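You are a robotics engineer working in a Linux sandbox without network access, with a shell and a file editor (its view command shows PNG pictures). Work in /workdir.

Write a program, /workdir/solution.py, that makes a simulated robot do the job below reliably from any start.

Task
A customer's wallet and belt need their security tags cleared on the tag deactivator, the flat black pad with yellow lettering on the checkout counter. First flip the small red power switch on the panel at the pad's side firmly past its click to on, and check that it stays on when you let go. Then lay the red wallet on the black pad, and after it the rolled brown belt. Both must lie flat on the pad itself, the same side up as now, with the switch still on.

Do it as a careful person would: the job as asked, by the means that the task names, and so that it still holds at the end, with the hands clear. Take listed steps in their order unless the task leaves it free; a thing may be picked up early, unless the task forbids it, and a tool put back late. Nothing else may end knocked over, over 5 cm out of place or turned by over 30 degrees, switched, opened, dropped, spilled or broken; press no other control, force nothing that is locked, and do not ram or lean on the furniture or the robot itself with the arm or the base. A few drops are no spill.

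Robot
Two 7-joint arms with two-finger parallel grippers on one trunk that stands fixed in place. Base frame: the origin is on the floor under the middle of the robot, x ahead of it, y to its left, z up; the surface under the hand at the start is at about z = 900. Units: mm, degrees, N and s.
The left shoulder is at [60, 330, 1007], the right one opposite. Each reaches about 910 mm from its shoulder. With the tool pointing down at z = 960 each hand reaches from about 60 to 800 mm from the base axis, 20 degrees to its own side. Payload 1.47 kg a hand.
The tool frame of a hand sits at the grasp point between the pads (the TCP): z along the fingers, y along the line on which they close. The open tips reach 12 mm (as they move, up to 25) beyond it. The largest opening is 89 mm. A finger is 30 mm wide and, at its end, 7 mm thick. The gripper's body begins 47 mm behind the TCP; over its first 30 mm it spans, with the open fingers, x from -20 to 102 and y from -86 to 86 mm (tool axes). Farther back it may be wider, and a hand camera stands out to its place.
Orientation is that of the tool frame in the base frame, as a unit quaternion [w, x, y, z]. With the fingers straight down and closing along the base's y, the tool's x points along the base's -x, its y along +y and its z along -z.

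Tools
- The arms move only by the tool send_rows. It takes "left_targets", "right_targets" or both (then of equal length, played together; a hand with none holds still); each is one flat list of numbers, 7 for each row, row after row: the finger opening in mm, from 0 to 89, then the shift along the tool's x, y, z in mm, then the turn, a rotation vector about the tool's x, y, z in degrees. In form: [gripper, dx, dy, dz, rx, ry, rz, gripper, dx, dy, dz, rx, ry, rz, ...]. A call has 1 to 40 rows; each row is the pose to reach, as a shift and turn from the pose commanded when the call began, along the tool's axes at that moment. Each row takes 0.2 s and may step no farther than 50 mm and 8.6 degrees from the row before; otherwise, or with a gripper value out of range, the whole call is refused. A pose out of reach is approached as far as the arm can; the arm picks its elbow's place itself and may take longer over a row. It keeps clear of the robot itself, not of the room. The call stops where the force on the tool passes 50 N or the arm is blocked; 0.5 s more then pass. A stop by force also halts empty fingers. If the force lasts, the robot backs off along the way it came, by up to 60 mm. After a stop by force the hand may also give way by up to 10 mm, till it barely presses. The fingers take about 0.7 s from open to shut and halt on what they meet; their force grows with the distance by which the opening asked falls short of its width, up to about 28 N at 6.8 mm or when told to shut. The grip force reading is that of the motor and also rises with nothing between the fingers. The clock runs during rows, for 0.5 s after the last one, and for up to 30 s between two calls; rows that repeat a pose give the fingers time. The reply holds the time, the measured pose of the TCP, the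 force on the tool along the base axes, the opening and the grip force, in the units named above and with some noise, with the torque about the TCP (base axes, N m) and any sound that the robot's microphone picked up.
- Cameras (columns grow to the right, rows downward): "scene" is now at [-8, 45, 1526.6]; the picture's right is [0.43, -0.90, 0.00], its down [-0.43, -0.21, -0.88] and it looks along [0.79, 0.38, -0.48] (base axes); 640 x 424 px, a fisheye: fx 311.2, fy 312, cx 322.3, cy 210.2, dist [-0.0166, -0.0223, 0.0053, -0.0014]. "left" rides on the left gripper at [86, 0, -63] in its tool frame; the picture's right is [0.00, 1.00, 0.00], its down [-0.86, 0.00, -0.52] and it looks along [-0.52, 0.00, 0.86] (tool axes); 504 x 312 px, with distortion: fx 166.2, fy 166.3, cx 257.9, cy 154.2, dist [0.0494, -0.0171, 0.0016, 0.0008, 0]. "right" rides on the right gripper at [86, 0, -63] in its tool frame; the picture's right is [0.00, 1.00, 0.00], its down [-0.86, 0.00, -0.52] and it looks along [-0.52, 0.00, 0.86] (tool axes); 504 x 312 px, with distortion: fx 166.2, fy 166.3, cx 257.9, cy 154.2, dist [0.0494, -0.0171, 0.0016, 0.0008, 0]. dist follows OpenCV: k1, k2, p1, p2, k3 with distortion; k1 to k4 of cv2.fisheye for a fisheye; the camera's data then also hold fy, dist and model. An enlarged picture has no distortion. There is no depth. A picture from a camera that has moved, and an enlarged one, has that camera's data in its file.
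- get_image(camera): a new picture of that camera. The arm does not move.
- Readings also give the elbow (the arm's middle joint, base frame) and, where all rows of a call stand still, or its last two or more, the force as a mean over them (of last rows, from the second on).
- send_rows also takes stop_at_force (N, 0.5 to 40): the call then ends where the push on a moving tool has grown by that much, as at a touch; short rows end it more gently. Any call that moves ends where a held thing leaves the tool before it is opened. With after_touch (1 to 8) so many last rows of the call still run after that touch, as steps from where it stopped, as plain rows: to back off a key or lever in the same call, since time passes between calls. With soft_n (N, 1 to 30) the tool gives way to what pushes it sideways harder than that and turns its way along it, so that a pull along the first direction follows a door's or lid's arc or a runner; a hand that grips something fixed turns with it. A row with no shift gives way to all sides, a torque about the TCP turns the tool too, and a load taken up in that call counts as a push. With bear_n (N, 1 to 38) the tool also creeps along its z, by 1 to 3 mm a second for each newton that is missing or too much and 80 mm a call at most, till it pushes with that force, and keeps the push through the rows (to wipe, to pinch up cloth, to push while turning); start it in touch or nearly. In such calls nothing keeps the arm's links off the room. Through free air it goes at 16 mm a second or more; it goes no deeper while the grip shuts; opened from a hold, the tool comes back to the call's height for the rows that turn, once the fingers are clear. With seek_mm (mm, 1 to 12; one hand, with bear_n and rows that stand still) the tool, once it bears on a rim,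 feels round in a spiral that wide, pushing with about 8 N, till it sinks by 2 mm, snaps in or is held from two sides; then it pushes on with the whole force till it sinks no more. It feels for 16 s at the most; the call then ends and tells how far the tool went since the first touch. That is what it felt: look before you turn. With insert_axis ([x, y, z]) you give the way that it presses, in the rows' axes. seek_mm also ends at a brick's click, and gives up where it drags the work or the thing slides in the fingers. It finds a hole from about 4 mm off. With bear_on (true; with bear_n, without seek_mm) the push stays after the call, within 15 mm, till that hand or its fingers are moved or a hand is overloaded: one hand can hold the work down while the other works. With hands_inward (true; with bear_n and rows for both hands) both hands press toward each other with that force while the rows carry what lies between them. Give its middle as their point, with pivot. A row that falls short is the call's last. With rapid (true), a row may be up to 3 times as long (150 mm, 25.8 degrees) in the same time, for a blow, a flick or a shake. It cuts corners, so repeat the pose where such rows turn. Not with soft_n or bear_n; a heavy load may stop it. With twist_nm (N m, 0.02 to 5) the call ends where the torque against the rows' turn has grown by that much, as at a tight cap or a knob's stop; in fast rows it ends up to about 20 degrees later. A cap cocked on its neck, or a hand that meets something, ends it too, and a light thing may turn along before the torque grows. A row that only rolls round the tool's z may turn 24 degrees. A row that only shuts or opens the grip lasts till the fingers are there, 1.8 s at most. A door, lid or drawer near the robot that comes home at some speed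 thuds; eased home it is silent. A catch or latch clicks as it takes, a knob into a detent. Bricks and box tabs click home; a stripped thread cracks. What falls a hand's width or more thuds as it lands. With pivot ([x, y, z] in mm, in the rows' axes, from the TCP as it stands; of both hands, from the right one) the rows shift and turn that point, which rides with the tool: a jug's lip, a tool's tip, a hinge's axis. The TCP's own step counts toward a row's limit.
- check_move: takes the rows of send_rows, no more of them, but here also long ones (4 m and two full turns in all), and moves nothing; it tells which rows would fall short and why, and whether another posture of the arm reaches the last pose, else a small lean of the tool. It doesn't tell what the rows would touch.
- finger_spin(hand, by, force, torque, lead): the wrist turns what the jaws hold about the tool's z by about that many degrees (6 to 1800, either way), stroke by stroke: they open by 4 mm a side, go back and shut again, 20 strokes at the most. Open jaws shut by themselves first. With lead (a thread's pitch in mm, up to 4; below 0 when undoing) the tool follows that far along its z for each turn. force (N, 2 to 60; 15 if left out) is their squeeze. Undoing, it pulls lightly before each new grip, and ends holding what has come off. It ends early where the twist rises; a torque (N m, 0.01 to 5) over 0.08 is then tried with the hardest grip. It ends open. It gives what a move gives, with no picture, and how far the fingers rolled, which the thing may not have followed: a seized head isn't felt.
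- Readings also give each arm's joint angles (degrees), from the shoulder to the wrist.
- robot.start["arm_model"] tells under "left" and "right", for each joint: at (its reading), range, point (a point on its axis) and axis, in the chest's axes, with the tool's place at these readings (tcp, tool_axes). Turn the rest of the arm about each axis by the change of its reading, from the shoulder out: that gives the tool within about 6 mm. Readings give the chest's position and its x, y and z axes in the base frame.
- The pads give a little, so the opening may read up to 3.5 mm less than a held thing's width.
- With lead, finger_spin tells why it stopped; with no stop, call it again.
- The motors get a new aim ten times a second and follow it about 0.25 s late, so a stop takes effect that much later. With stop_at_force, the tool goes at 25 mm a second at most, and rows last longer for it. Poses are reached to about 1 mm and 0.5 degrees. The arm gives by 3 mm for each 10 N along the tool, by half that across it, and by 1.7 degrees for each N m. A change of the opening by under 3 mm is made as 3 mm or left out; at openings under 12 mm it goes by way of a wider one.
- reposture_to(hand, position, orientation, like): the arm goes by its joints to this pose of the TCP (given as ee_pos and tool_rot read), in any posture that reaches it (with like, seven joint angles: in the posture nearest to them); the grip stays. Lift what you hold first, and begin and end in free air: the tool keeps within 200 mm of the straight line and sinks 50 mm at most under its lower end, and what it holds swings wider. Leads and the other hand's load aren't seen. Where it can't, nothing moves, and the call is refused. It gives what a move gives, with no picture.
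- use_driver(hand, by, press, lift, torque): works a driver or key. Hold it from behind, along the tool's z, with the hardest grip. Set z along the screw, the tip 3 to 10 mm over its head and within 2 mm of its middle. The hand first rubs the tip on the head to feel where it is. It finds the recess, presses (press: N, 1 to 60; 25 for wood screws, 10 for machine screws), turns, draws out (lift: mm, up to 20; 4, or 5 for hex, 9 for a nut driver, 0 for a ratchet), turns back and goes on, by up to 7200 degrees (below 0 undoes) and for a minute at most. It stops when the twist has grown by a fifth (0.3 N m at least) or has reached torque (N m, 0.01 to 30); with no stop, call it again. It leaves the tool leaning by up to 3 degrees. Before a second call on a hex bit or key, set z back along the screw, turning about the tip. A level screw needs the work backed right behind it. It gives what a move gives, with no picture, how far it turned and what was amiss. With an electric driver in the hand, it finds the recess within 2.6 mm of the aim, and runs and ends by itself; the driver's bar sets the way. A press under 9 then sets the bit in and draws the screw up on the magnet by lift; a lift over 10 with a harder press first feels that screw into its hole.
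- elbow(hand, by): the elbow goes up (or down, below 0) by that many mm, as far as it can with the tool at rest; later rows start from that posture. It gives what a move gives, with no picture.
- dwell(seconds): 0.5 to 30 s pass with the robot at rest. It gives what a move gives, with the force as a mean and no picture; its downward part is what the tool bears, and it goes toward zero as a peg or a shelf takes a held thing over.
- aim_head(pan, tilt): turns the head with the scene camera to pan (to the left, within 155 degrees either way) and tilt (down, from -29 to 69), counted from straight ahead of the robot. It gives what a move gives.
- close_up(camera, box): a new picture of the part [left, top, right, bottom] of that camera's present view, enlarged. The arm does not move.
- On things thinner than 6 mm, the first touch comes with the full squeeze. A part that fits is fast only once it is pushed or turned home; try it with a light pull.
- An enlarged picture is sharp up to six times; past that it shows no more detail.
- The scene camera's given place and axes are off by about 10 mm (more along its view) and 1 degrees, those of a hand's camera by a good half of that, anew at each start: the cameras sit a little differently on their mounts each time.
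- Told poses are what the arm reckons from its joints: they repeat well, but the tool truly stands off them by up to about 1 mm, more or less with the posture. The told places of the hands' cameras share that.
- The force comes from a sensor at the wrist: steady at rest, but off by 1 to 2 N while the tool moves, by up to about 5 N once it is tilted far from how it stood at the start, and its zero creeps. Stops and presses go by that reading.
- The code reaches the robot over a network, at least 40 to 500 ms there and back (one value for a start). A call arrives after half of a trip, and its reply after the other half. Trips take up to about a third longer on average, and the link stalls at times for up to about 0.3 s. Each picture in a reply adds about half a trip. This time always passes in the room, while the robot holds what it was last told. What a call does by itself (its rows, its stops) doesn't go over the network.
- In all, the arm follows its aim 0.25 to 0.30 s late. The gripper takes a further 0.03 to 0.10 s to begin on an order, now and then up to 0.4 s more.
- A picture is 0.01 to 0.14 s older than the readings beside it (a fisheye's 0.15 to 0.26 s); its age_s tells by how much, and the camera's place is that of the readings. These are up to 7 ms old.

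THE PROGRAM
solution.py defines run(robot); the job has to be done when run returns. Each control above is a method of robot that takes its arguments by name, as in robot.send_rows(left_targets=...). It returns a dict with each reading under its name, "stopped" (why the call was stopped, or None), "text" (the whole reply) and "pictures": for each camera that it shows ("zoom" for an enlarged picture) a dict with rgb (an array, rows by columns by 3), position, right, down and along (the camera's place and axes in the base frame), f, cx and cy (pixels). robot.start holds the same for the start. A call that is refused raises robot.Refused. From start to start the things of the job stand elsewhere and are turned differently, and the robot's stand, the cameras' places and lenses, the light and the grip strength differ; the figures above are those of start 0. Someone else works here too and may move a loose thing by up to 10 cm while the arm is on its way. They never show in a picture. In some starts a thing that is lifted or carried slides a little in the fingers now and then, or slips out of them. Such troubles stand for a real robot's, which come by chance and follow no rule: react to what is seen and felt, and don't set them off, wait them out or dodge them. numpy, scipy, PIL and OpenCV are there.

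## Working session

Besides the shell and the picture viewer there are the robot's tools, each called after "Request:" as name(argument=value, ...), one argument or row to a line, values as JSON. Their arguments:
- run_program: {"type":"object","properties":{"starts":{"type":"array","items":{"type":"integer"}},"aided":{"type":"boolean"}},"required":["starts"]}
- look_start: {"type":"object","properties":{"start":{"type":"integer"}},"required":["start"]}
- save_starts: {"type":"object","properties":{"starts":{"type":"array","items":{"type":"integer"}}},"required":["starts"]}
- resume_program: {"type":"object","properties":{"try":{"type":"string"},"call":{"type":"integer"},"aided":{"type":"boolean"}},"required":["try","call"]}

Start 0 reads:
t: 0.0
left_ee_pos: [359.7, 154.8, 1251.7]
left_tool_rot: [0.0, 0.0, 1.0, 0.0]
left_contact_force: [0.0, 0.0, 0.0]
left_moment: [0.0, 0.0, 0.0]
left_opening: 88.7
left_grip_force: 0.0
left_joint angles: [57.8, -15.5, -20.2, 83.3, -5.7, 111.2, -143.8]
left_elbow: [59.0, 366.0, 1303.1]
right_ee_pos: [370.3, -126.9, 1240.0]
right_tool_rot: [0.0, 0.0, 1.0, 0.0]
right_contact_force: [0.0, 0.0, 0.0]
right_moment: [0.0, 0.0, 0.0]
right_opening: 88.7
right_grip_force: 0.2
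right_joint angles: [54.2, -11.8, -16.7, 82.6, -3.6, 108.6, -143.3]
right_elbow: [66.2, -347.0, 1304.0]
chest position: [-0.0, 0.1, 1007.1]
chest axes: [[1.0, -0.0002, 0.0], [0.0002, 1.0, 0.0], [0.0, 0.0, 1.0]]
head pan, tilt: [25.6, 28.6]
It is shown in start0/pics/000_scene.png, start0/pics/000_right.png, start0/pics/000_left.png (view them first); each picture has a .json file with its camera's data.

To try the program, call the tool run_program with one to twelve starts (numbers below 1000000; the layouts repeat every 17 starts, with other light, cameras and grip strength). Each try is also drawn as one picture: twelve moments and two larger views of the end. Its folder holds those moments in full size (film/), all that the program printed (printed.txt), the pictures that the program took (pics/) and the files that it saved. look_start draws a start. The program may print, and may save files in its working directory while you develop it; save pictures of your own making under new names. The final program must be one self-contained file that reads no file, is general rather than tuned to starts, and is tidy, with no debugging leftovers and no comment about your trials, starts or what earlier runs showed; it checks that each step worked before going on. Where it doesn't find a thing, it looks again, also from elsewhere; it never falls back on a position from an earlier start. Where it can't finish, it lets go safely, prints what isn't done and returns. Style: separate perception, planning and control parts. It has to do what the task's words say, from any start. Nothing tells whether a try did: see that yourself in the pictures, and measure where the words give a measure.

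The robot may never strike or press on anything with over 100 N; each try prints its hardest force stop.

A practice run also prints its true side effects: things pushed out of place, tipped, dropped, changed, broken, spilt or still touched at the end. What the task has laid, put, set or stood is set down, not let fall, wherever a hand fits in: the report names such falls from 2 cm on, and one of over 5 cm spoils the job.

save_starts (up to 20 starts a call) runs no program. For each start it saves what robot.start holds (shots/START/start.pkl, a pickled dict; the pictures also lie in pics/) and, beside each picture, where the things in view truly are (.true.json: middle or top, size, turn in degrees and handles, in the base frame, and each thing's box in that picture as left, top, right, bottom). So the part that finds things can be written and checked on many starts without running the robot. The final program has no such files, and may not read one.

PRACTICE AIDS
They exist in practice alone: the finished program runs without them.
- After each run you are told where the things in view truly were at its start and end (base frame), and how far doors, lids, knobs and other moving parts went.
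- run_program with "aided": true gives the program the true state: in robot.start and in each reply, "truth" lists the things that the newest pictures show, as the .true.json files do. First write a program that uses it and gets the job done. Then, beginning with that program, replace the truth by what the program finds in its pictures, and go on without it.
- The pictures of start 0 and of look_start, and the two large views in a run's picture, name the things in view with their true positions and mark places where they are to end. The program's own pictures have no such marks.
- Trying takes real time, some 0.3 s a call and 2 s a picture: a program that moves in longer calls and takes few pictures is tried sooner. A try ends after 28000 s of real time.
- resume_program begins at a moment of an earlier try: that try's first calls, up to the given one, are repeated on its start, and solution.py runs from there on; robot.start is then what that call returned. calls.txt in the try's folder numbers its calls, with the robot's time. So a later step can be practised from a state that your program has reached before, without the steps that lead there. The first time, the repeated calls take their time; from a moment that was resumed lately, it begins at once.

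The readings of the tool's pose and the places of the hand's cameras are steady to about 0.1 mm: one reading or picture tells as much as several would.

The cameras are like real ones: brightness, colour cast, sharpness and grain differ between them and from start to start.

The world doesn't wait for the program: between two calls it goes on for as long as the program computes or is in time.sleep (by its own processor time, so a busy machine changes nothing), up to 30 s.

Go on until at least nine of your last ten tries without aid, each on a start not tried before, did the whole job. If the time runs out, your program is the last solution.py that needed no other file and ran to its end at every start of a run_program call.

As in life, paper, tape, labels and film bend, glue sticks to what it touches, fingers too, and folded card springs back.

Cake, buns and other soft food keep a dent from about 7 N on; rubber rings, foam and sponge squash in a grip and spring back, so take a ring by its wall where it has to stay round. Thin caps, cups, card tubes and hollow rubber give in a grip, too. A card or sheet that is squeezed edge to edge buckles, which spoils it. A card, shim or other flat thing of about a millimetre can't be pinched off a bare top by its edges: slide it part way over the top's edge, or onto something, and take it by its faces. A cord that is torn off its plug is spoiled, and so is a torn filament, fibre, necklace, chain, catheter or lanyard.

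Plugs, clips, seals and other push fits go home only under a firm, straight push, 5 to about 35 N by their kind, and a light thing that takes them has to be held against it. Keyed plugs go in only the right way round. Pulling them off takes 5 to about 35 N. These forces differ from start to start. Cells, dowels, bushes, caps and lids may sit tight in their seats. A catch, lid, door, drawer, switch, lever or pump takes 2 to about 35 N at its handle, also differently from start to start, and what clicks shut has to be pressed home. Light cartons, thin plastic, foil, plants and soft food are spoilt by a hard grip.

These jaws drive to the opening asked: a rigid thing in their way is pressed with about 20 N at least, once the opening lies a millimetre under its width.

```bash
cd /workdir; ls -laR . | head -50; cat start0/pics/*.json; nproc; free -g; python3 -c "import cv2, numpy, scipy; print(cv2.__version__, numpy.__version__, scipy.__version__)"
```

```text
.:
total 16
drwxr-xr-x  4 agent agent 4096 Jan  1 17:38 .
drwxr-xr-x 22 root  root  4096 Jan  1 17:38 ..
drwxr-xr-x  2 agent agent 4096 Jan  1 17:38 pics
drwxr-xr-x  3 agent agent 4096 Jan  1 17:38 start0

./pics:
total 8
drwxr-xr-x 2 agent agent 4096 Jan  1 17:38 .
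drwxr-xr-x 4 agent agent 4096 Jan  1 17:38 ..

./start0:
total 12
drwxr-xr-x 3 agent agent 4096 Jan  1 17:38 .
drwxr-xr-x 4 agent agent 4096 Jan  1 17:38 ..
drwxr-xr-x 2 agent agent 4096 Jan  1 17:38 pics

./start0/pics:
total 840
drwxr-xr-x 2 agent agent   4096 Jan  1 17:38 .
drwxr-xr-x 3 agent agent   4096 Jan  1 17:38 ..
-rw-r--r-- 1 agent agent    271 Jan  1  1970 000_left.json
-rw-r--r-- 1 agent agent 190119 Jan  1  1970 000_left.png
-rw-r--r-- 1 agent agent    272 Jan  1  1970 000_right.json
-rw-r--r-- 1 agent agent 227720 Jan  1  1970 000_right.png
-rw-r--r-- 1 agent agent    271 Jan  1  1970 000_scene.json
-rw-r--r-- 1 agent agent 414519 Jan  1  1970 000_scene.png
{"position": [273.3, 154.3, 1314.4], "right": [-0.0001, 1.0, 0.0004], "down": [0.8558, -0.0001, 0.5174], "along": [0.5174, 0.0004, -0.8558], "f": 166.2, "cx": 257.9, "cy": 154.2, "fy": 166.3, "dist": [0.0494, -0.0171, 0.0016, 0.0008, 0], "model": "radial", "age_s": 0.05}{"position": [283.7, -127.2, 1302.3], "right": [-0.0006, 1.0, 0.0009], "down": [0.8556, 0.0002, 0.5175], "along": [0.5175, 0.0011, -0.8556], "f": 166.2, "cx": 257.9, "cy": 154.2, "fy": 166.3, "dist": [0.0494, -0.0171, 0.0016, 0.0008, 0], "model": "radial", "age_s": 0.037}{"position": [-8.0, 45.0, 1526.6], "right": [0.4314, -0.9022, 0.0], "down": [-0.4318, -0.2065, -0.878], "along": [0.7921, 0.3788, -0.4786], "f": 311.2, "cx": 322.3, "cy": 210.2, "fy": 312.0, "dist": [-0.0166, -0.0223, 0.0053, -0.0014], "model": "fisheye", "age_s": 0.186}2
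               total        used        free      shared  buff/cache   available
Mem:               3           0           3           0           0           3
Swap:              0           0           0
4.12.0 2.3.5 1.16.1
```

View /workdir/start0/pics/000_scene.png

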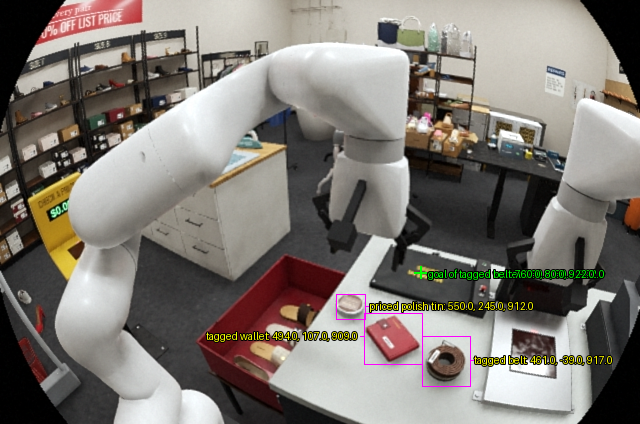

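View /workdir/start0/pics/000_left.png

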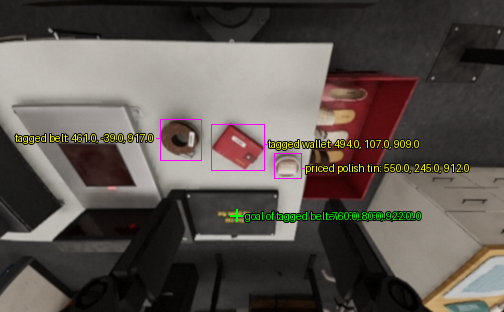

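View /workdir/start0/pics/000_right.png

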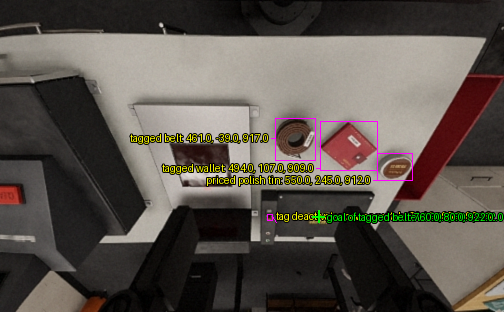

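Request:
save_starts(
  starts=[0,1,2,3,4,5,6,7,8,9,10,11,12,13,14,15,16],
)

```text
shots/0: start.pkl, pics/000_scene.true.json, pics/000_right.true.json, pics/000_left.true.json
shots/1: start.pkl, pics/000_scene.true.json, pics/000_right.true.json, pics/000_left.true.json
shots/2: start.pkl, pics/000_scene.true.json, pics/000_right.true.json, pics/000_left.true.json
shots/3: start.pkl, pics/000_scene.true.json, pics/000_right.true.json, pics/000_left.true.json
shots/4: start.pkl, pics/000_scene.true.json, pics/000_right.true.json, pics/000_left.true.json
shots/5: start.pkl, pics/000_scene.true.json, pics/000_right.true.json, pics/000_left.true.json
shots/6: start.pkl, pics/000_scene.true.json, pics/000_right.true.json, pics/000_left.true.json
shots/7: start.pkl, pics/000_scene.true.json, pics/000_right.true.json, pics/000_left.true.json
shots/8: start.pkl, pics/000_scene.true.json, pics/000_right.true.json, pics/000_left.true.json
shots/9: start.pkl, pics/000_scene.true.json, pics/000_right.true.json, pics/000_left.true.json
shots/10: start.pkl, pics/000_scene.true.json, pics/000_right.true.json, pics/000_left.true.json
shots/11: start.pkl, pics/000_scene.true.json, pics/000_right.true.json, pics/000_left.true.json
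shots/12: start.pkl, pics/000_scene.true.json, pics/000_right.true.json, pics/000_left.true.json
shots/13: start.pkl, pics/000_scene.true.json, pics/000_right.true.json, pics/000_left.true.json
shots/14: start.pkl, pics/000_scene.true.json, pics/000_right.true.json, pics/000_left.true.json
shots/15: start.pkl, pics/000_scene.true.json, pics/000_right.true.json, pics/000_left.true.json
shots/16: start.pkl, pics/000_scene.true.json, pics/000_right.true.json, pics/000_left.true.json
```

```bash
cd /workdir; ls shots/0 shots/0/pics; cat shots/0/pics/*.true.json; python3 -c "
import pickle
s=pickle.load(open('shots/0/start.pkl','rb'))
for k,v in s.items():
    if k=='pictures':
        for c,p in v.items(): print(c,{a:(b.shape if hasattr(b,'shape') and a=='rgb' else b) for a,b in p.items()})
    else: print(k,repr(v))
"
```

```text
shots/0:
pics
start.pkl

shots/0/pics:
000_left.json
000_left.png
000_left.true.json
000_right.json
000_right.png
000_right.true.json
000_scene.json
000_scene.png
000_scene.true.json
{"time_s": 0.0, "things": [{"name": "tag deactivator power switch", "centre": [704.0, -95.0, 964.0], "handles": [[701.0, -95.0, 969.0]], "moves": "turns", "axis": [0.0, 1.0, 0.0], "pivot": [710.0, -95.0, 950.0], "now": -25.0, "shut_open": [-25.0, 25.0]}, {"name": "tagged wallet", "centre": [494.0, 107.0, 909.0], "size": [113.0, 90.0, 19.0], "yaw": 52.0, "tilt": 0, "foot_top_z": [900.0, 919.0], "box": [211, 124, 264, 170]}, {"name": "tag deactivator pad", "top": [760.0, 80.0, 922.0], "size": [290.0, 210.0], "yaw": -90.0}, {"name": "tagged belt", "centre": [461.0, -39.0, 917.0], "size": [94.0, 94.0, 34.0], "yaw": 164.0, "tilt": 0, "foot_top_z": [900.0, 934.0], "box": [160, 119, 201, 160]}, {"name": "priced polish tin", "centre": [550.0, 245.0, 912.0], "size": [77.0, 77.0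, 24.0], "yaw": -90.0, "tilt": 0, "foot_top_z": [900.0, 924.0], "box": [274, 153, 301, 178]}]}{"time_s": 0.0, "things": [{"name": "tag deactivator power switch", "centre": [704.0, -95.0, 964.0], "handles": [[701.0, -95.0, 969.0]], "moves": "turns", "axis": [0.0, 1.0, 0.0], "pivot": [710.0, -95.0, 950.0], "now": -25.0, "shut_open": [-25.0, 25.0], "box": [267, 214, 272, 220]}, {"name": "tagged wallet", "centre": [494.0, 107.0, 909.0], "size": [113.0, 90.0, 19.0], "yaw": 52.0, "tilt": 0, "foot_top_z": [900.0, 919.0], "box": [320, 121, 377, 170]}, {"name": "tag deactivator pad", "top": [760.0, 80.0, 922.0], "size": [290.0, 210.0], "yaw": -90.0}, {"name": "tagged belt", "centre": [461.0, -39.0, 917.0], "size": [94.0, 94.0, 34.0], "yaw": 164.0, "tilt": 0, "foot_top_z": [900.0, 934.0], "box": [275, 118, 315, 160]}, {"name": "priced polish tin", "centre": [550.0, 245.0, 912.0], "size": [77.0, 77.0, 24.0], "yaw": -90.0, "tilt": 0, "foot_top_z": [900.0, 924.0], "box": [377, 153, 412, 180]}]}{"time_s": 0.0, "things": [{"name": "tag deactivator power switch", "centre": [704.0, -95.0, 964.0], "handles": [[701.0, -95.0, 969.0]], "moves": "turns", "axis": [0.0, 1.0, 0.0], "pivot": [710.0, -95.0, 950.0], "now": -25.0, "shut_open": [-25.0, 25.0]}, {"name": "tagged wallet", "centre": [494.0, 107.0, 909.0], "size": [113.0, 90.0, 19.0], "yaw": 52.0, "tilt": 0, "foot_top_z": [900.0, 919.0], "box": [364, 313, 422, 364]}, {"name": "tag deactivator pad", "top": [760.0, 80.0, 922.0], "size": [290.0, 210.0], "yaw": -90.0}, {"name": "tagged belt", "centre": [461.0, -39.0, 917.0], "size": [94.0, 94.0, 34.0], "yaw": 164.0, "tilt": 0, "foot_top_z": [900.0, 934.0], "box": [422, 336, 470, 386]}, {"name": "priced polish tin", "centre": [550.0, 245.0, 912.0], "size": [77.0, 77.0, 24.0], "yaw": -90.0, "tilt":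 0, "foot_top_z": [900.0, 924.0], "box": [336, 294, 365, 319]}]}stopped None
text 't: 0.0\nleft_ee_pos: [359.7, 154.8, 1251.7]\nleft_tool_rot: [0.0, 0.0, 1.0, 0.0]\nleft_contact_force: [0.0, 0.0, 0.0]\nleft_moment: [0.0, 0.0, 0.0]\nleft_opening: 88.7\nleft_grip_force: 0.0\nleft_joint angles: [57.8, -15.5, -20.2, 83.3, -5.7, 111.2, -143.8]\nleft_elbow: [59.0, 366.0, 1303.1]\nright_ee_pos: [370.3, -126.9, 1240.0]\nright_tool_rot: [0.0, 0.0, 1.0, 0.0]\nright_contact_force: [0.0, 0.0, 0.0]\nright_moment: [0.0, 0.0, 0.0]\nright_opening: 88.7\nright_grip_force: 0.2\nright_joint angles: [54.2, -11.8, -16.7, 82.6, -3.6, 108.6, -143.3]\nright_elbow: [66.2, -347.0, 1304.0]\nchest position: [-0.0, 0.1, 1007.1]\nchest axes: [[1.0, -0.0002, 0.0], [0.0002, 1.0, 0.0], [0.0, 0.0, 1.0]]\nhead pan, tilt: [25.6, 28.6]'
t 0.0
left_ee_pos [359.7, 154.8, 1251.7]
left_tool_rot [0.0, 0.0, 1.0, 0.0]
left_contact_force [0.0, 0.0, 0.0]
left_moment [0.0, 0.0, 0.0]
left_opening 88.7
left_grip_force 0.0
left_joint angles [57.8, -15.5, -20.2, 83.3, -5.7, 111.2, -143.8]
left_elbow [59.0, 366.0, 1303.1]
right_ee_pos [370.3, -126.9, 1240.0]
right_tool_rot [0.0, 0.0, 1.0, 0.0]
right_contact_force [0.0, 0.0, 0.0]
right_moment [0.0, 0.0, 0.0]
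right_opening 88.7
right_grip_force 0.2
right_joint angles [54.2, -11.8, -16.7, 82.6, -3.6, 108.6, -143.3]
right_elbow [66.2, -347.0, 1304.0]
chest position [-0.0, 0.1, 1007.1]
chest axes [[1.0, -0.0002, 0.0], [0.0002, 1.0, 0.0], [0.0, 0.0, 1.0]]
head pan, tilt [25.6, 28.6]
scene {'position': array([  -8. ,   45. , 1526.6]), 'right': array([ 0.4314, -0.9022,  0.    ]), 'down': array([-0.4318, -0.2065, -0.878 ]), 'along': array([ 0.7921,  0.3788, -0.4786]), 'f': 311.2, 'cx': 322.3, 'cy': 210.2, 'fy': 312.0, 'dist': array([-0.0166, -0.0223,  0.0053, -0.0014]), 'model': 'fisheye', 'age_s': 0.186, 'rgb': (424, 640, 3)}
right {'position': array([ 283.7, -127.2, 1302.3]), 'right': array([-6.e-04,  1.e+00,  9.e-04]), 'down': array([8.556e-01, 2.000e-04, 5.175e-01]), 'along': array([ 0.5175,  0.0011, -0.8556]), 'f': 166.2, 'cx': 257.9, 'cy': 154.2, 'fy': 166.3, 'dist': array([ 0.0494, -0.0171,  0.0016,  0.0008,  0.    ]), 'model': 'radial', 'age_s': 0.037, 'rgb': (312, 504, 3)}
left {'position': array([ 273.3,  154.3, 1314.4]), 'right': array([-1.e-04,  1.e+00,  4.e-04]), 'down': array([ 8.558e-01, -1.000e-04,  5.174e-01]), 'along': array([ 5.174e-01,  4.000e-04, -8.558e-01]), 'f': 166.2, 'cx': 257.9, 'cy': 154.2, 'fy': 166.3, 'dist': array([ 0.0494, -0.0171,  0.0016,  0.0008,  0.    ]), 'model': 'radial', 'age_s': 0.05, 'rgb': (312, 504, 3)}
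arm_model {'left': {'at': [57.78, -15.52, -20.17, 83.28, -5.67, 111.22, -143.79], 'range': [[-175.0, 175.0], [-116.0, 118.0], [-175.0, 175.0], [-3.0, 181.0], [-175.0, 175.0], [-95.0, 178.0], [-175.0, 175.0]], 'point': [[60.0, 330.0, 0.0], [60.0, 330.0, 0.0], [18.2, 396.3, 282.3], [58.8, 365.8, 295.5], [298.4, 199.8, 491.4], [298.4, 199.8, 491.4], [359.7, 154.9, 394.4]], 'axis': [[0.0, 0.0, -1.0], [0.846, 0.5332, 0.0], [0.1427, -0.2264, -0.9635], [0.617, 0.7815, -0.0922], [-0.7519, 0.5509, -0.3622], [0.591, 0.8067, -0.0001], [-0.0001, 0.0002, 1.0]], 'slides': [False, False, False, False, False, False, False], 'tcp': [359.7, 154.8, 244.6], 'tool_axes': [[-1.0, 0.0003, -0.0001], [0.0003, 1.0, -0.0002], [0.0001, -0.0002, -1.0]]}, 'right': {'at': [54.16, -11.78, -16.68, 82.61, -3.56, 108.63, -143.34], 'range': [[-175.0, 175.0], [-116.0, 118.0], [-175.0, 175.0], [-3.0, 181.0], [-175.0, 175.0], [-95.0, 178.0], [-175.0, 175.0]], 'point': [[60.0, -330.0, 0.0], [60.0, -330.0, 0.0], [25.0, -378.5, 286.8], [66.0, -347.4, 297.1], [309.3, -172.2, 479.9], [309.3, -172.2, 479.9], [370.3, -126.8, 383.0]], 'axis': [[0.0, 0.0, 1.0], [-0.8107, 0.5855, 0.0], [-0.1195, -0.1655, 0.9789], [-0.6121, 0.7886, 0.0586], [0.7599, 0.566, 0.3199], [-0.5973, 0.802, -0.0001], [0.0004, 0.0001, -1.0]], 'slides': [False, False, False, False, False, False, False], 'tcp': [370.3, -126.8, 233.2], 'tool_axes': [[-1.0, -0.0003, -0.0004], [-0.0003, 1.0, 0.0001], [0.0004, 0.0001, -1.0]]}}
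```

```bash
cd /workdir; cat > dev_list.py <<'E'
import json,pickle,glob,sys
for i in sorted(int(x.split('/')[1]) for x in glob.glob('shots/*')):
    s=pickle.load(open(f'shots/{i}/start.pkl','rb'))
    T={}
    for c in ['scene','left','right']:
        for t in json.load(open(f'shots/{i}/pics/000_{c}.true.json'))['things']: T[t['name']]=t
    print(i,s['left_ee_pos'],s['left_tool_rot'],s['right_ee_pos'],s['right_tool_rot'],s['head pan, tilt'],s['chest position'])
    for n,t in T.items():
        print('    ',n,{k:v for k,v in t.items() if k not in('name','box','moves')})
E
python3 dev_list.py
python3 -c "
from PIL import Image
for part,rng in enumerate([range(0,6),range(6,12),range(12,17)]):
    W=Image.new('RGB',(640*3,424*2))
    for k,i in enumerate(rng):
        W.paste(Image.open(f'shots/{i}/pics/000_scene.png'),(640*(k%3),424*(k//3)))
    W.save(f'pics/scenes{part}.png')
"
```

```text
0 [359.7, 154.8, 1251.7] [0.0, 0.0, 1.0, 0.0] [370.3, -126.9, 1240.0] [0.0, 0.0, 1.0, 0.0] [25.6, 28.6] [-0.0, 0.1, 1007.1]
     tag deactivator power switch {'centre': [704.0, -95.0, 964.0], 'handles': [[701.0, -95.0, 969.0]], 'axis': [0.0, 1.0, 0.0], 'pivot': [710.0, -95.0, 950.0], 'now': -25.0, 'shut_open': [-25.0, 25.0]}
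     tagged wallet {'centre': [494.0, 107.0, 909.0], 'size': [113.0, 90.0, 19.0], 'yaw': 52.0, 'tilt': 0, 'foot_top_z': [900.0, 919.0]}
     tag deactivator pad {'top': [760.0, 80.0, 922.0], 'size': [290.0, 210.0], 'yaw': -90.0}
     tagged belt {'centre': [461.0, -39.0, 917.0], 'size': [94.0, 94.0, 34.0], 'yaw': 164.0, 'tilt': 0, 'foot_top_z': [900.0, 934.0]}
     priced polish tin {'centre': [550.0, 245.0, 912.0], 'size': [77.0, 77.0, 24.0], 'yaw': -90.0, 'tilt': 0, 'foot_top_z': [900.0, 924.0]}
1 [286.1, 144.7, 1317.2] [0.0, 0.0, 1.0, 0.0] [303.5, -101.9, 1280.5] [0.0, 0.0, 1.0, 0.001] [23.6, 37.0] [0.0, -0.1, 1007.1]
     tagged wallet {'centre': [419.0, 215.0, 909.0], 'size': [113.0, 90.0, 19.0], 'yaw': -1.0, 'tilt': 0, 'foot_top_z': [900.0, 919.0]}
     tag deactivator pad {'top': [760.0, 80.0, 922.0], 'size': [290.0, 210.0], 'yaw': -90.0}
     tagged belt {'centre': [406.0, -25.0, 917.0], 'size': [94.0, 94.0, 34.0], 'yaw': 123.0, 'tilt': 0, 'foot_top_z': [900.0, 934.0]}
2 [363.1, 147.3, 1245.1] [0.0, 0.0, 1.0, 0.0] [369.5, -584.3, 1187.5] [0.0, 0.0, 1.0, 0.0] [22.4, 61.1] [0.1, 0.1, 1007.2]
     tag deactivator power switch {'centre': [754.0, -95.0, 964.0], 'handles': [[751.0, -95.0, 969.0]], 'axis': [0.0, 1.0, 0.0], 'pivot': [760.0, -95.0, 950.0], 'now': -25.0, 'shut_open': [-25.0, 25.0]}
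     tagged wallet {'centre': [356.0, 222.0, 909.0], 'size': [113.0, 90.0, 19.0], 'yaw': 73.0, 'tilt': 0, 'foot_top_z': [900.0, 919.0]}
     tag deactivator pad {'top': [810.0, 80.0, 922.0], 'size': [290.0, 210.0], 'yaw': -90.0}
     tagged belt {'centre': [354.0, 69.0, 917.0], 'size': [94.0, 94.0, 34.0], 'yaw': -133.0, 'tilt': 0, 'foot_top_z': [900.0, 934.0]}
     cash register clear key {'centre': [567.0, -610.0, 1057.0], 'handles': [[565.0, -610.0, 1061.0]], 'axis': [0.4, 0.0, -0.91], 'now': -0.0, 'shut_open': [0.0, 5.0]}
     cash register drawer {'centre': [474.0, -700.0, 931.0], 'handles': [[338.0, -700.0, 950.0]], 'axis': [-1.0, 0.0, 0.0], 'now': 0.0, 'shut_open': [0.0, 260.0]}
     cash register cash key {'centre': [567.0, -790.0, 1057.0], 'handles': [[565.0, -790.0, 1061.0]], 'axis': [0.4, 0.0, -0.91], 'now': -0.0, 'shut_open': [0.0, 5.0]}
     priced polish tin {'centre': [568.0, 220.0, 912.0], 'size': [77.0, 77.0, 24.0], 'yaw': -90.0, 'tilt': 0, 'foot_top_z': [900.0, 924.0]}
3 [364.5, 143.1, 1187.6] [0.0, -0.001, 1.0, 0.0] [289.2, -138.3, 1292.9] [0.0, 0.001, 1.0, 0.0] [-7.8, 35.5] [-0.1, 0.2, 1006.8]
     tagged wallet {'centre': [521.0, 3.0, 909.0], 'size': [113.0, 90.0, 19.0], 'yaw': 115.0, 'tilt': 0, 'foot_top_z': [900.0, 919.0]}
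     tag deactivator pad {'top': [760.0, 80.0, 922.0], 'size': [290.0, 210.0], 'yaw': -90.0}
     tagged belt {'centre': [338.0, -71.0, 917.0], 'size': [94.0, 94.0, 34.0], 'yaw': -21.0, 'tilt': 0, 'foot_top_z': [900.0, 934.0]}
     priced polish tin {'centre': [550.0, 150.0, 912.0], 'size': [77.0, 77.0, 24.0], 'yaw': -90.0, 'tilt': 0, 'foot_top_z': [900.0, 924.0]}
4 [368.9, 130.1, 1229.8] [-0.001, 0.001, 1.0, 0.001] [287.7, -140.8, 1304.9] [0.0, 0.0, 1.0, 0.0] [11.4, 51.7] [-0.1, -0.2, 1007.1]
     tagged wallet {'centre': [393.0, 166.0, 909.0], 'size': [113.0, 90.0, 19.0], 'yaw': -124.0, 'tilt': 0, 'foot_top_z': [900.0, 919.0]}
     tag deactivator pad {'top': [760.0, 30.0, 922.0], 'size': [290.0, 210.0], 'yaw': -90.0}
     tagged belt {'centre': [586.0, -107.0, 917.0], 'size': [94.0, 94.0, 34.0], 'yaw': -50.0, 'tilt': 0, 'foot_top_z': [900.0, 934.0]}
     priced polish tin {'centre': [550.0, 104.0, 912.0], 'size': [77.0, 77.0, 24.0], 'yaw': -90.0, 'tilt': 0, 'foot_top_z': [900.0, 924.0]}
5 [365.3, 141.9, 1221.8] [0.0, 0.0, 1.0, 0.0] [271.0, -534.8, 1292.1] [0.001, -0.001, 1.0, 0.0] [25.6, 58.5] [0.0, 0.0, 1006.9]
     tagged wallet {'centre': [313.0, 148.0, 909.0], 'size': [113.0, 90.0, 19.0], 'yaw': -100.0, 'tilt': 0, 'foot_top_z': [900.0, 919.0]}
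     tag deactivator pad {'top': [760.0, 30.0, 922.0], 'size': [290.0, 210.0], 'yaw': -90.0}
     tagged belt {'centre': [560.0, 56.0, 917.0], 'size': [94.0, 94.0, 34.0], 'yaw': -9.0, 'tilt': 0, 'foot_top_z': [900.0, 934.0]}
     cash register clear key {'centre': [517.0, -660.0, 1057.0], 'handles': [[515.0, -660.0, 1061.0]], 'axis': [0.4, 0.0, -0.91], 'now': -0.0, 'shut_open': [0.0, 5.0]}
     priced polish tin {'centre': [550.0, 206.0, 912.0], 'size': [77.0, 77.0, 24.0], 'yaw': -90.0, 'tilt': 0, 'foot_top_z': [900.0, 924.0]}
     cash register drawer {'centre': [424.0, -750.0, 931.0], 'handles': [[288.0, -750.0, 950.0]], 'axis': [-1.0, 0.0, 0.0], 'now': 0.0, 'shut_open': [0.0, 260.0]}
6 [310.9, 77.7, 1282.4] [0.0, 0.001, 1.0, 0.0] [278.7, -158.5, 1285.0] [0.0, 0.0, 1.0, 0.0] [7.5, 32.0] [0.1, -0.2, 1007.1]
     tagged wallet {'centre': [535.0, -24.0, 909.0], 'size': [113.0, 90.0, 19.0], 'yaw': 90.0, 'tilt': 0, 'foot_top_z': [900.0, 919.0]}
     tag deactivator pad {'top': [760.0, 30.0, 922.0], 'size': [290.0, 210.0], 'yaw': -90.0}
     tagged belt {'centre': [374.0, -33.0, 917.0], 'size': [94.0, 94.0, 34.0], 'yaw': 4.0, 'tilt': 0, 'foot_top_z': [900.0, 934.0]}
     priced polish tin {'centre': [550.0, 119.0, 912.0], 'size': [77.0, 77.0, 24.0], 'yaw': -90.0, 'tilt': 0, 'foot_top_z': [900.0, 924.0]}
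7 [314.0, 63.7, 1239.2] [0.001, 0.0, 1.0, 0.001] [351.8, -172.0, 1226.7] [0.0, 0.0, 1.0, 0.0] [21.5, 51.2] [-0.0, -0.1, 1007.1]
     tag deactivator power switch {'centre': [704.0, -145.0, 964.0], 'handles': [[701.0, -145.0, 969.0]], 'axis': [0.0, 1.0, 0.0], 'pivot': [710.0, -145.0, 950.0], 'now': -25.0, 'shut_open': [-25.0, 25.0]}
     tagged wallet {'centre': [465.0, -70.0, 909.0], 'size': [113.0, 90.0, 19.0], 'yaw': 133.0, 'tilt': 0, 'foot_top_z': [900.0, 919.0]}
     tag deactivator pad {'top': [760.0, 30.0, 922.0], 'size': [290.0, 210.0], 'yaw': -90.0}
     tagged belt {'centre': [313.0, -63.0, 917.0], 'size': [94.0, 94.0, 34.0], 'yaw': -7.0, 'tilt': 0, 'foot_top_z': [900.0, 934.0]}
     priced polish tin {'centre': [513.0, 170.0, 912.0], 'size': [77.0, 77.0, 24.0], 'yaw': -90.0, 'tilt': 0, 'foot_top_z': [900.0, 924.0]}
8 [353.7, 168.8, 1255.8] [0.0, 0.001, 1.0, -0.001] [364.5, -142.4, 1235.5] [-0.001, 0.001, 1.0, 0.0] [-7.4, 62.4] [-0.1, -0.2, 1006.8]
     tag deactivator power switch {'centre': [704.0, -45.0, 964.0], 'handles': [[701.0, -45.0, 969.0]], 'axis': [0.0, 1.0, 0.0], 'pivot': [710.0, -45.0, 950.0], 'now': -25.0, 'shut_open': [-25.0, 25.0]}
     tagged wallet {'centre': [410.0, 224.0, 909.0], 'size': [113.0, 90.0, 19.0], 'yaw': 15.0, 'tilt': 0, 'foot_top_z': [900.0, 919.0]}
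     tag deactivator pad {'top': [760.0, 130.0, 922.0], 'size': [290.0, 210.0], 'yaw': -90.0}
     tagged belt {'centre': [453.0, 33.0, 917.0], 'size': [94.0, 94.0, 34.0], 'yaw': -153.0, 'tilt': 0, 'foot_top_z': [900.0, 934.0]}
     priced polish tin {'centre': [550.0, 224.0, 912.0], 'size': [77.0, 77.0, 24.0], 'yaw': -90.0, 'tilt': 0, 'foot_top_z': [900.0, 924.0]}
9 [373.4, 117.7, 1235.2] [0.0, 0.001, 1.0, 0.002] [351.5, -172.3, 1210.8] [0.0, 0.0, 1.0, 0.0] [7.8, 50.7] [-0.0, -0.2, 1006.9]
     tag deactivator power switch {'centre': [704.0, -145.0, 964.0], 'handles': [[701.0, -145.0, 969.0]], 'axis': [0.0, 1.0, 0.0], 'pivot': [710.0, -145.0, 950.0], 'now': -25.0, 'shut_open': [-25.0, 25.0]}
     tagged wallet {'centre': [548.0, -57.0, 909.0], 'size': [113.0, 90.0, 19.0], 'yaw': -117.0, 'tilt': 0, 'foot_top_z': [900.0, 919.0]}
     tag deactivator pad {'top': [760.0, 30.0, 922.0], 'size': [290.0, 210.0], 'yaw': -90.0}
     tagged belt {'centre': [352.0, -120.0, 917.0], 'size': [94.0, 94.0, 34.0], 'yaw': 51.0, 'tilt': 0, 'foot_top_z': [900.0, 934.0]}
     priced polish tin {'centre': [550.0, 95.0, 912.0], 'size': [77.0, 77.0, 24.0], 'yaw': -90.0, 'tilt': 0, 'foot_top_z': [900.0, 924.0]}
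10 [374.5, 115.9, 1240.0] [0.0, -0.001, 1.0, 0.0] [324.4, -218.4, 1207.9] [-0.001, -0.001, 1.0, 0.001] [11.8, 40.3] [-0.0, -0.0, 1007.3]
     tag deactivator power switch {'centre': [704.0, -195.0, 964.0], 'handles': [[701.0, -195.0, 969.0]], 'axis': [0.0, 1.0, 0.0], 'pivot': [710.0, -195.0, 950.0], 'now': -25.0, 'shut_open': [-25.0, 25.0]}
     tagged wallet {'centre': [388.0, -45.0, 909.0], 'size': [113.0, 90.0, 19.0], 'yaw': -38.0, 'tilt': 0, 'foot_top_z': [900.0, 919.0]}
     tag deactivator pad {'top': [760.0, -20.0, 922.0], 'size': [290.0, 210.0], 'yaw': -90.0}
     tagged belt {'centre': [564.0, -45.0, 917.0], 'size': [94.0, 94.0, 34.0], 'yaw': 107.0, 'tilt': 0, 'foot_top_z': [900.0, 934.0]}
     priced polish tin {'centre': [490.0, 120.0, 912.0], 'size': [77.0, 77.0, 24.0], 'yaw': -90.0, 'tilt': 0, 'foot_top_z': [900.0, 924.0]}
11 [304.5, 99.6, 1296.1] [0.001, 0.0, 1.0, 0.0] [289.1, -138.4, 1305.6] [0.001, 0.0, 1.0, 0.001] [3.1, 62.2] [-0.0, 0.1, 1007.0]
     tagged wallet {'centre': [363.0, 104.0, 909.0], 'size': [113.0, 90.0, 19.0], 'yaw': 134.0, 'tilt': 0, 'foot_top_z': [900.0, 919.0]}
     tag deactivator pad {'top': [810.0, 80.0, 922.0], 'size': [290.0, 210.0], 'yaw': -90.0}
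     tagged belt {'centre': [618.0, -97.0, 917.0], 'size': [94.0, 94.0, 34.0], 'yaw': -60.0, 'tilt': 0, 'foot_top_z': [900.0, 934.0]}
12 [364.3, 144.5, 1187.1] [-0.001, -0.001, 1.0, 0.0] [301.9, -107.0, 1280.8] [0.0, 0.0, 1.0, 0.0] [24.6, 28.7] [-0.1, -0.1, 1007.1]
     tagged wallet {'centre': [409.0, 227.0, 909.0], 'size': [113.0, 90.0, 19.0], 'yaw': -79.0, 'tilt': 0, 'foot_top_z': [900.0, 919.0]}
     tag deactivator pad {'top': [760.0, 80.0, 922.0], 'size': [290.0, 210.0], 'yaw': -90.0}
     tagged belt {'centre': [580.0, 14.0, 917.0], 'size': [94.0, 94.0, 34.0], 'yaw': -6.0, 'tilt': 0, 'foot_top_z': [900.0, 934.0]}
     priced polish tin {'centre': [587.0, 220.0, 912.0], 'size': [77.0, 77.0, 24.0], 'yaw': -90.0, 'tilt': 0, 'foot_top_z': [900.0, 924.0]}
13 [302.7, 104.2, 1268.6] [0.0, 0.0, 1.0, 0.0] [355.4, -164.4, 1236.6] [0.001, 0.0, 1.0, 0.0] [10.8, 62.6] [-0.0, -0.1, 1007.1]
     tagged wallet {'centre': [504.0, -53.0, 909.0], 'size': [113.0, 90.0, 19.0], 'yaw': -7.0, 'tilt': 0, 'foot_top_z': [900.0, 919.0]}
     tag deactivator pad {'top': [760.0, -20.0, 922.0], 'size': [290.0, 210.0], 'yaw': -90.0}
     tagged belt {'centre': [366.0, 124.0, 917.0], 'size': [94.0, 94.0, 34.0], 'yaw': -144.0, 'tilt': 0, 'foot_top_z': [900.0, 934.0]}
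     priced polish tin {'centre': [502.0, 120.0, 912.0], 'size': [77.0, 77.0, 24.0], 'yaw': -90.0, 'tilt': 0, 'foot_top_z': [900.0, 924.0]}
14 [382.2, 84.7, 1219.7] [0.0, 0.0, 1.0, 0.0] [353.7, -167.4, 1240.9] [0.0, 0.0, 1.0, 0.0] [-11.1, 63.8] [-0.1, -0.1, 1007.1]
     tagged wallet {'centre': [427.0, 107.0, 909.0], 'size': [113.0, 90.0, 19.0], 'yaw': -5.0, 'tilt': 0, 'foot_top_z': [900.0, 919.0]}
     tag deactivator pad {'top': [810.0, 30.0, 922.0], 'size': [290.0, 210.0], 'yaw': -90.0}
     tagged belt {'centre': [380.0, -161.0, 917.0], 'size': [94.0, 94.0, 34.0], 'yaw': -109.0, 'tilt': 0, 'foot_top_z': [900.0, 934.0]}
     priced polish tin {'centre': [600.0, 135.0, 912.0], 'size': [77.0, 77.0, 24.0], 'yaw': -90.0, 'tilt': 0, 'foot_top_z': [900.0, 924.0]}
15 [299.9, 112.4, 1258.0] [0.0, 0.0, 1.0, 0.0] [294.7, -126.3, 1285.7] [0.0, 0.0, 1.0, -0.001] [27.2, 29.4] [0.1, 0.1, 1006.8]
     tagged wallet {'centre': [377.0, 176.0, 909.0], 'size': [113.0, 90.0, 19.0], 'yaw': 62.0, 'tilt': 0, 'foot_top_z': [900.0, 919.0]}
     tag deactivator pad {'top': [810.0, 30.0, 922.0], 'size': [290.0, 210.0], 'yaw': -90.0}
     tagged belt {'centre': [543.0, -90.0, 917.0], 'size': [94.0, 94.0, 34.0], 'yaw': 99.0, 'tilt': 0, 'foot_top_z': [900.0, 934.0]}
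     priced polish tin {'centre': [522.0, 170.0, 912.0], 'size': [77.0, 77.0, 24.0], 'yaw': -90.0, 'tilt': 0, 'foot_top_z': [900.0, 924.0]}
16 [307.4, 88.6, 1267.7] [-0.001, 0.001, 1.0, 0.0] [354.7, -165.2, 1259.9] [0.0, 0.0, 1.0, 0.0] [20.1, 51.6] [-0.0, 0.0, 1006.9]
     tagged wallet {'centre': [333.0, 122.0, 909.0], 'size': [113.0, 90.0, 19.0], 'yaw': -141.0, 'tilt': 0, 'foot_top_z': [900.0, 919.0]}
     tag deactivator pad {'top': [760.0, 30.0, 922.0], 'size': [290.0, 210.0], 'yaw': -90.0}
     tagged belt {'centre': [518.0, 17.0, 917.0], 'size': [94.0, 94.0, 34.0], 'yaw': -1.0, 'tilt': 0, 'foot_top_z': [900.0, 934.0]}
     priced polish tin {'centre': [550.0, 210.0, 912.0], 'size': [77.0, 77.0, 24.0], 'yaw': -90.0, 'tilt': 0, 'foot_top_z': [900.0, 924.0]}
```

View /workdir/pics/scenes0.png

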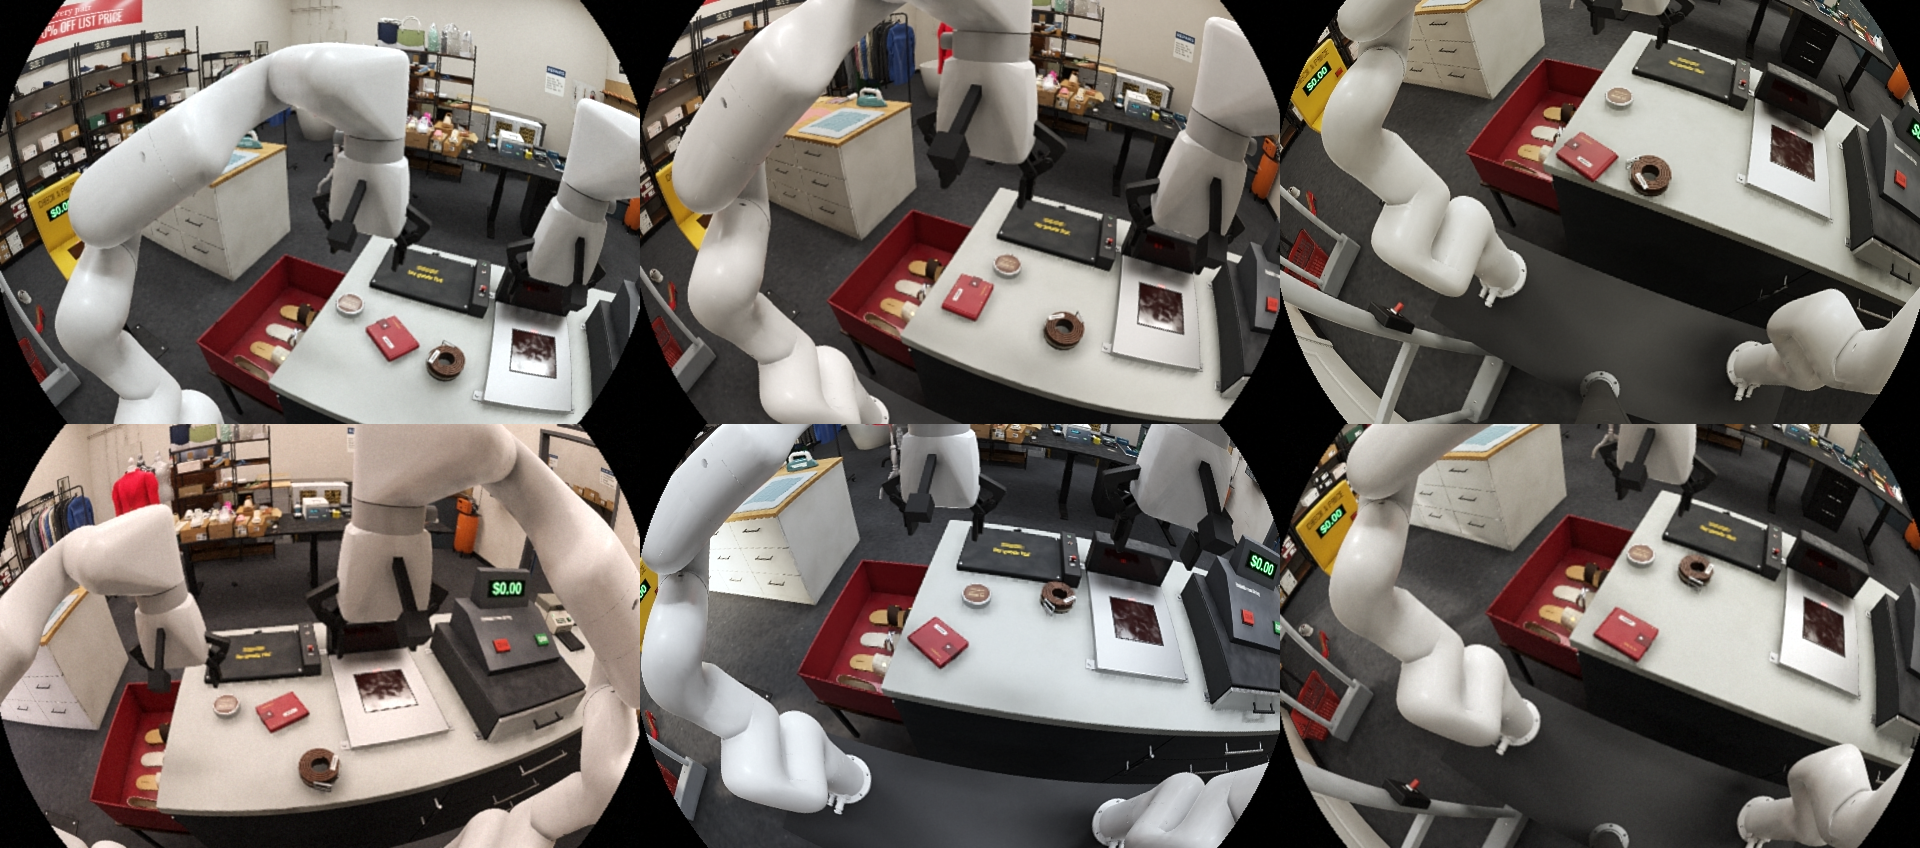

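```bash
cd /workdir; mkdir -p dev; cat > dev/lib.py <<'E'
import numpy as np, cv2, pickle
from scipy.spatial.transform import Rotation as Rot
from PIL import Image
def quat_R(q): return Rot.from_quat([q[1],q[2],q[3],q[0]]).as_matrix()
def R_quat(R):
    q=Rot.from_matrix(R).as_quat(); return [q[3],q[0],q[1],q[2]]
DOWN=np.diag([-1.,1,-1])
def down(yaw=0,pitch=0):
    # pitch>0: fingers lean to point ahead
    return Rot.from_euler('z',yaw,degrees=True).as_matrix()@Rot.from_euler('y',-pitch,degrees=True).as_matrix()@DOWN
def project(p,X):
    X=np.atleast_2d(np.asarray(X,float))-p['position']
    c=np.stack([X@p['right'],X@p['down'],X@p['along']],-1)
    fy=p.get('fy',p['f']); d=p.get('dist')
    x=c[...,0]/c[...,2]; y=c[...,1]/c[...,2]
    if p.get('model')=='fisheye':
        r=np.hypot(c[...,0],c[...,1]); th=np.arctan2(r,c[...,2])
        td=th*(1+d[0]*th**2+d[1]*th**4+d[2]*th**6+d[3]*th**8)
        x=c[...,0]/np.maximum(r,1e-9)*td; y=c[...,1]/np.maximum(r,1e-9)*td
    elif d is not None:
        r2=x*x+y*y; k=1+d[0]*r2+d[1]*r2**2+d[4]*r2**3
        x,y=x*k+2*d[2]*x*y+d[3]*(r2+2*x*x), y*k+d[2]*(r2+2*y*y)+2*d[3]*x*y
    return np.stack([p['cx']+p['f']*x,p['cy']+fy*y],-1)
class Arm:
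    def __init__(s,robot,hand):
        s.r=robot;s.h=hand;s.last=robot.start
        s.p=np.array(robot.start[hand+'_ee_pos']);s.R=quat_R(robot.start[hand+'_tool_rot']);s.g=89
    def rows(s,p,R,g,step=45,ang=8):
        d=s.R.T@(np.array(p)-s.p); rv=Rot.from_matrix(s.R.T@R).as_rotvec(degrees=True)
        n=max(1,int(np.ceil(max(np.linalg.norm(d)/step,np.linalg.norm(rv)/ang))))
        return [float(v) for k in range(1,n+1) for v in [g,*(d*k/n),*(rv*k/n)]]
    def move(s,p,R=None,g=None,step=45,hold=0,**kw):
        R=s.R if R is None else R; g=s.g if g is None else g
        rows=s.rows(p,R,g,step); rows+=rows[-7:]*hold
        r=s.r.send_rows(**{s.h+'_targets':rows},**kw)
        s.last=r; s.g=g
        s.p=np.array(p,float); s.R=R
        m=np.array(r[s.h+'_ee_pos'])
        if r['stopped']: s.p=m; s.R=quat_R(r[s.h+'_tool_rot'])
        print(s.h,'to',np.round(p,1),'at',m,'F',r[s.h+'_contact_force'],'open',r[s.h+'_opening'],r[s.h+'_grip_force'],r['stopped'],r[s.h+'_joint angles'],'t',r['t'])
        return r
def box_around(pic,X,half):
    uv=project(pic,X)[0]; H,W=pic['rgb'].shape[:2]
    return [int(max(0,uv[0]-half)),int(max(0,uv[1]-half*0.75)),int(min(W,uv[0]+half)),int(min(H,uv[1]+half*0.75))]
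E
cat > dev/e1.py <<'E'
def run(robot):
    T={t['name']:t for t in robot.start['truth']}
    print(T)
    L=Arm(robot,'left');Rr=Arm(robot,'right')
    r=robot.aim_head(pan=5,tilt=48); print(r['text']); print(r['pictures'].keys())
    sc=robot.get_image(camera='scene')['pictures']['scene']
    for X in ([704,-95,960],T['tagged wallet']['centre'],T['tagged belt']['centre']):
        z=robot.close_up(camera='scene',box=box_around(sc,X,50)); print(z['text'], {k:(v if k!='rgb' else v.shape) for k,v in z['pictures']['zoom'].items()})
    w=np.array(T['tagged wallet']['centre']); b=np.array(T['tagged belt']['centre'])
    r=L.move(w+[0,0,100],down(0)); print(r['text']); print(r['pictures'].keys())
    pic=robot.get_image(camera='left')['pictures']['left']
    robot.close_up(camera='left',box=box_around(pic,w,90))
    L.move([400,300,1200],down(0))
    Rr.move(b+[0,0,100],down(0))
    pic=robot.get_image(camera='right')['pictures']['right']
    robot.close_up(camera='right',box=box_around(pic,b,80))
    Rr.move([680,-95,1080],down(0))
    pic=robot.get_image(camera='right')['pictures']['right']
    robot.close_up(camera='right',box=box_around(pic,[710,-95,950],80))
E
cat dev/lib.py dev/e1.py > solution.py
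```

```text
(no output)
```

Request:
run_program(
  starts=[0],
  aided=true,
)

```text
start 0: the program ran to its end; ended at 16 s after 15 calls; force stops 0; side effects: none; picture: runs/002_start0/film.png
truly, at the start (base frame, mm): tag deactivator power switch middle [704.0, -95.0, 964.0], turned to -25.0 degrees (shut -25.0, open 25.0); tagged wallet middle [494.0, 107.0, 909.0], turned 52.0 degrees; tag deactivator pad top [760.0, 80.0, 922.0], turned -90.0 degrees; tagged belt middle [461.0, -39.0, 917.0], turned 164.0 degrees; priced polish tin middle [550.0, 245.0, 912.0], turned -90.0 degrees
truly, at the end (base frame, mm): tag deactivator power switch middle [704.0, -95.0, 964.0], turned to -25.0 degrees (shut -25.0, open 25.0); tagged wallet middle [494.0, 107.0, 909.0], turned 52.0 degrees; tag deactivator pad top [760.0, 80.0, 922.0], turned -90.0 degrees; tagged belt middle [461.0, -39.0, 917.0], turned 164.0 degrees; priced polish tin middle [550.0, 245.0, 912.0], turned -90.0 degrees
truly, parts that move: tag deactivator power switch turns from -25 (shut) to 25 (open) degrees: -25 at the start, -25 to -25 on the way, -25 at the end
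es: [54.2, -11.8, -16.7, 82.6, -3.6, 108.6, -143.3]
right_elbow: [66.2, -347.0, 1304.0]
chest position: [-0.0, 0.1, 1007.1]
chest axes: [[1.0, 0.0, 0.0], [0.0, 1.0, 0.0], [0.0, 0.0, 1.0]]
head pan, tilt: [5.0, 48.0]
dict_keys([])
5.88 times; it has an f, cx and cy of its own {'position': array([ -13.4,    7.8, 1493.7]), 'right': array([ 0.0873, -0.9962,  0.    ]), 'down': array([-0.7399, -0.0648, -0.6696]), 'along': array([ 0.6671,  0.0584, -0.7427]), 'f': 1829.5, 'cx': -39.4, 'cy': 687.2, 'age_s': 0.168, 'rgb': (640, 640, 3)}
6.27 times; it has an f, cx and cy of its own {'position': array([ -13.4,    7.8, 1493.7]), 'right': array([ 0.0873, -0.9962,  0.    ]), 'down': array([-0.7399, -0.0648, -0.6696]), 'along': array([ 0.6671,  0.0584, -0.7427]), 'f': 1951.6, 'cx': 464.6, 'cy': 298.5, 'age_s': 0.159, 'rgb': (640, 640, 3)}
6.18 times; it has an f, cx and cy of its own {'position': array([ -13.4,    7.8, 1493.7]), 'right': array([ 0.0873, -0.9962,  0.    ]), 'down': array([-0.7399, -0.0648, -0.6696]), 'along': array([ 0.6671,  0.0584, -0.7427]), 'f': 1922.8, 'cx': 83.2, 'cy': 221.0, 'age_s': 0.183, 'rgb': (640, 640, 3)}
left to [ 494.  107. 1009.] at [ 493.6  107.5 1010.2] F [-0.1, 0.1, -0.2] open 88.7 0.0 None [52.7, 2.2, -26.0, 107.5, 1.1, 70.5, -153.7] t 6.4
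t: 6.4
left_ee_pos: [493.6, 107.5, 1010.2]
left_tool_rot: [0.0, 0.0, 1.0, 0.0]
left_contact_force: [-0.1, 0.1, -0.2]
left_moment: [-0.01, -0.01, 0.0]
left_opening: 88.7
left_grip_force: 0.0
left_joint angles: [52.7, 2.2, -26.0, 107.5, 1.1, 70.5, -153.7]
left_elbow: [114.0, 297.1, 1298.1]
right_ee_pos: [370.3, -126.8, 1240.0]
right_tool_rot: [0.0, 0.0, 1.0, 0.0]
right_contact_force: [-0.1, 0.0, 0.2]
right_moment: [0.0, 0.0, 0.0]
right_opening: 88.7
right_grip_force: 0.0
right_joint angles: [54.2, -11.8, -16.7, 82.6, -3.6, 108.6, -143.3]
right_elbow: [66.2, -347.0, 1304.0]
left joints allow a turn about the tool's z of: [20.0, -330.0]
chest position: [-0.0, 0.1, 1007.1]
chest axes: [[1.0, 0.0, 0.0], [0.0, 1.0, 0.0], [0.0, 0.0, 1.0]]
head pan, tilt: [5.0, 48.0]
dict_keys([])
left to [ 400  300 1200] at [ 399.5  300.9 1199.9] F [0.3, -0.1, -0.6] open 88.7 0.1 None [48.2, -25.2, -29.1, 98.3, -12.3, 103.6, -161.5] t 9.6
right to [ 461.  -39. 1017.] at [ 460.9  -39.2 1017.9] F [-0.1, -0.3, 0.6] open 88.7 0.7 None [51.8, 3.6, -16.4, 104.5, 1.1, 72.1, -144.8] t 11.6
right to [ 680  -95 1080] at [ 658.   -90.1 1072.6] F [0.1, 0.1, -0.2] open 88.7 0.0 None [25.5, 52.3, -17.5, 21.4, 14.4, 107.2, -161.1] t 14.8
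```

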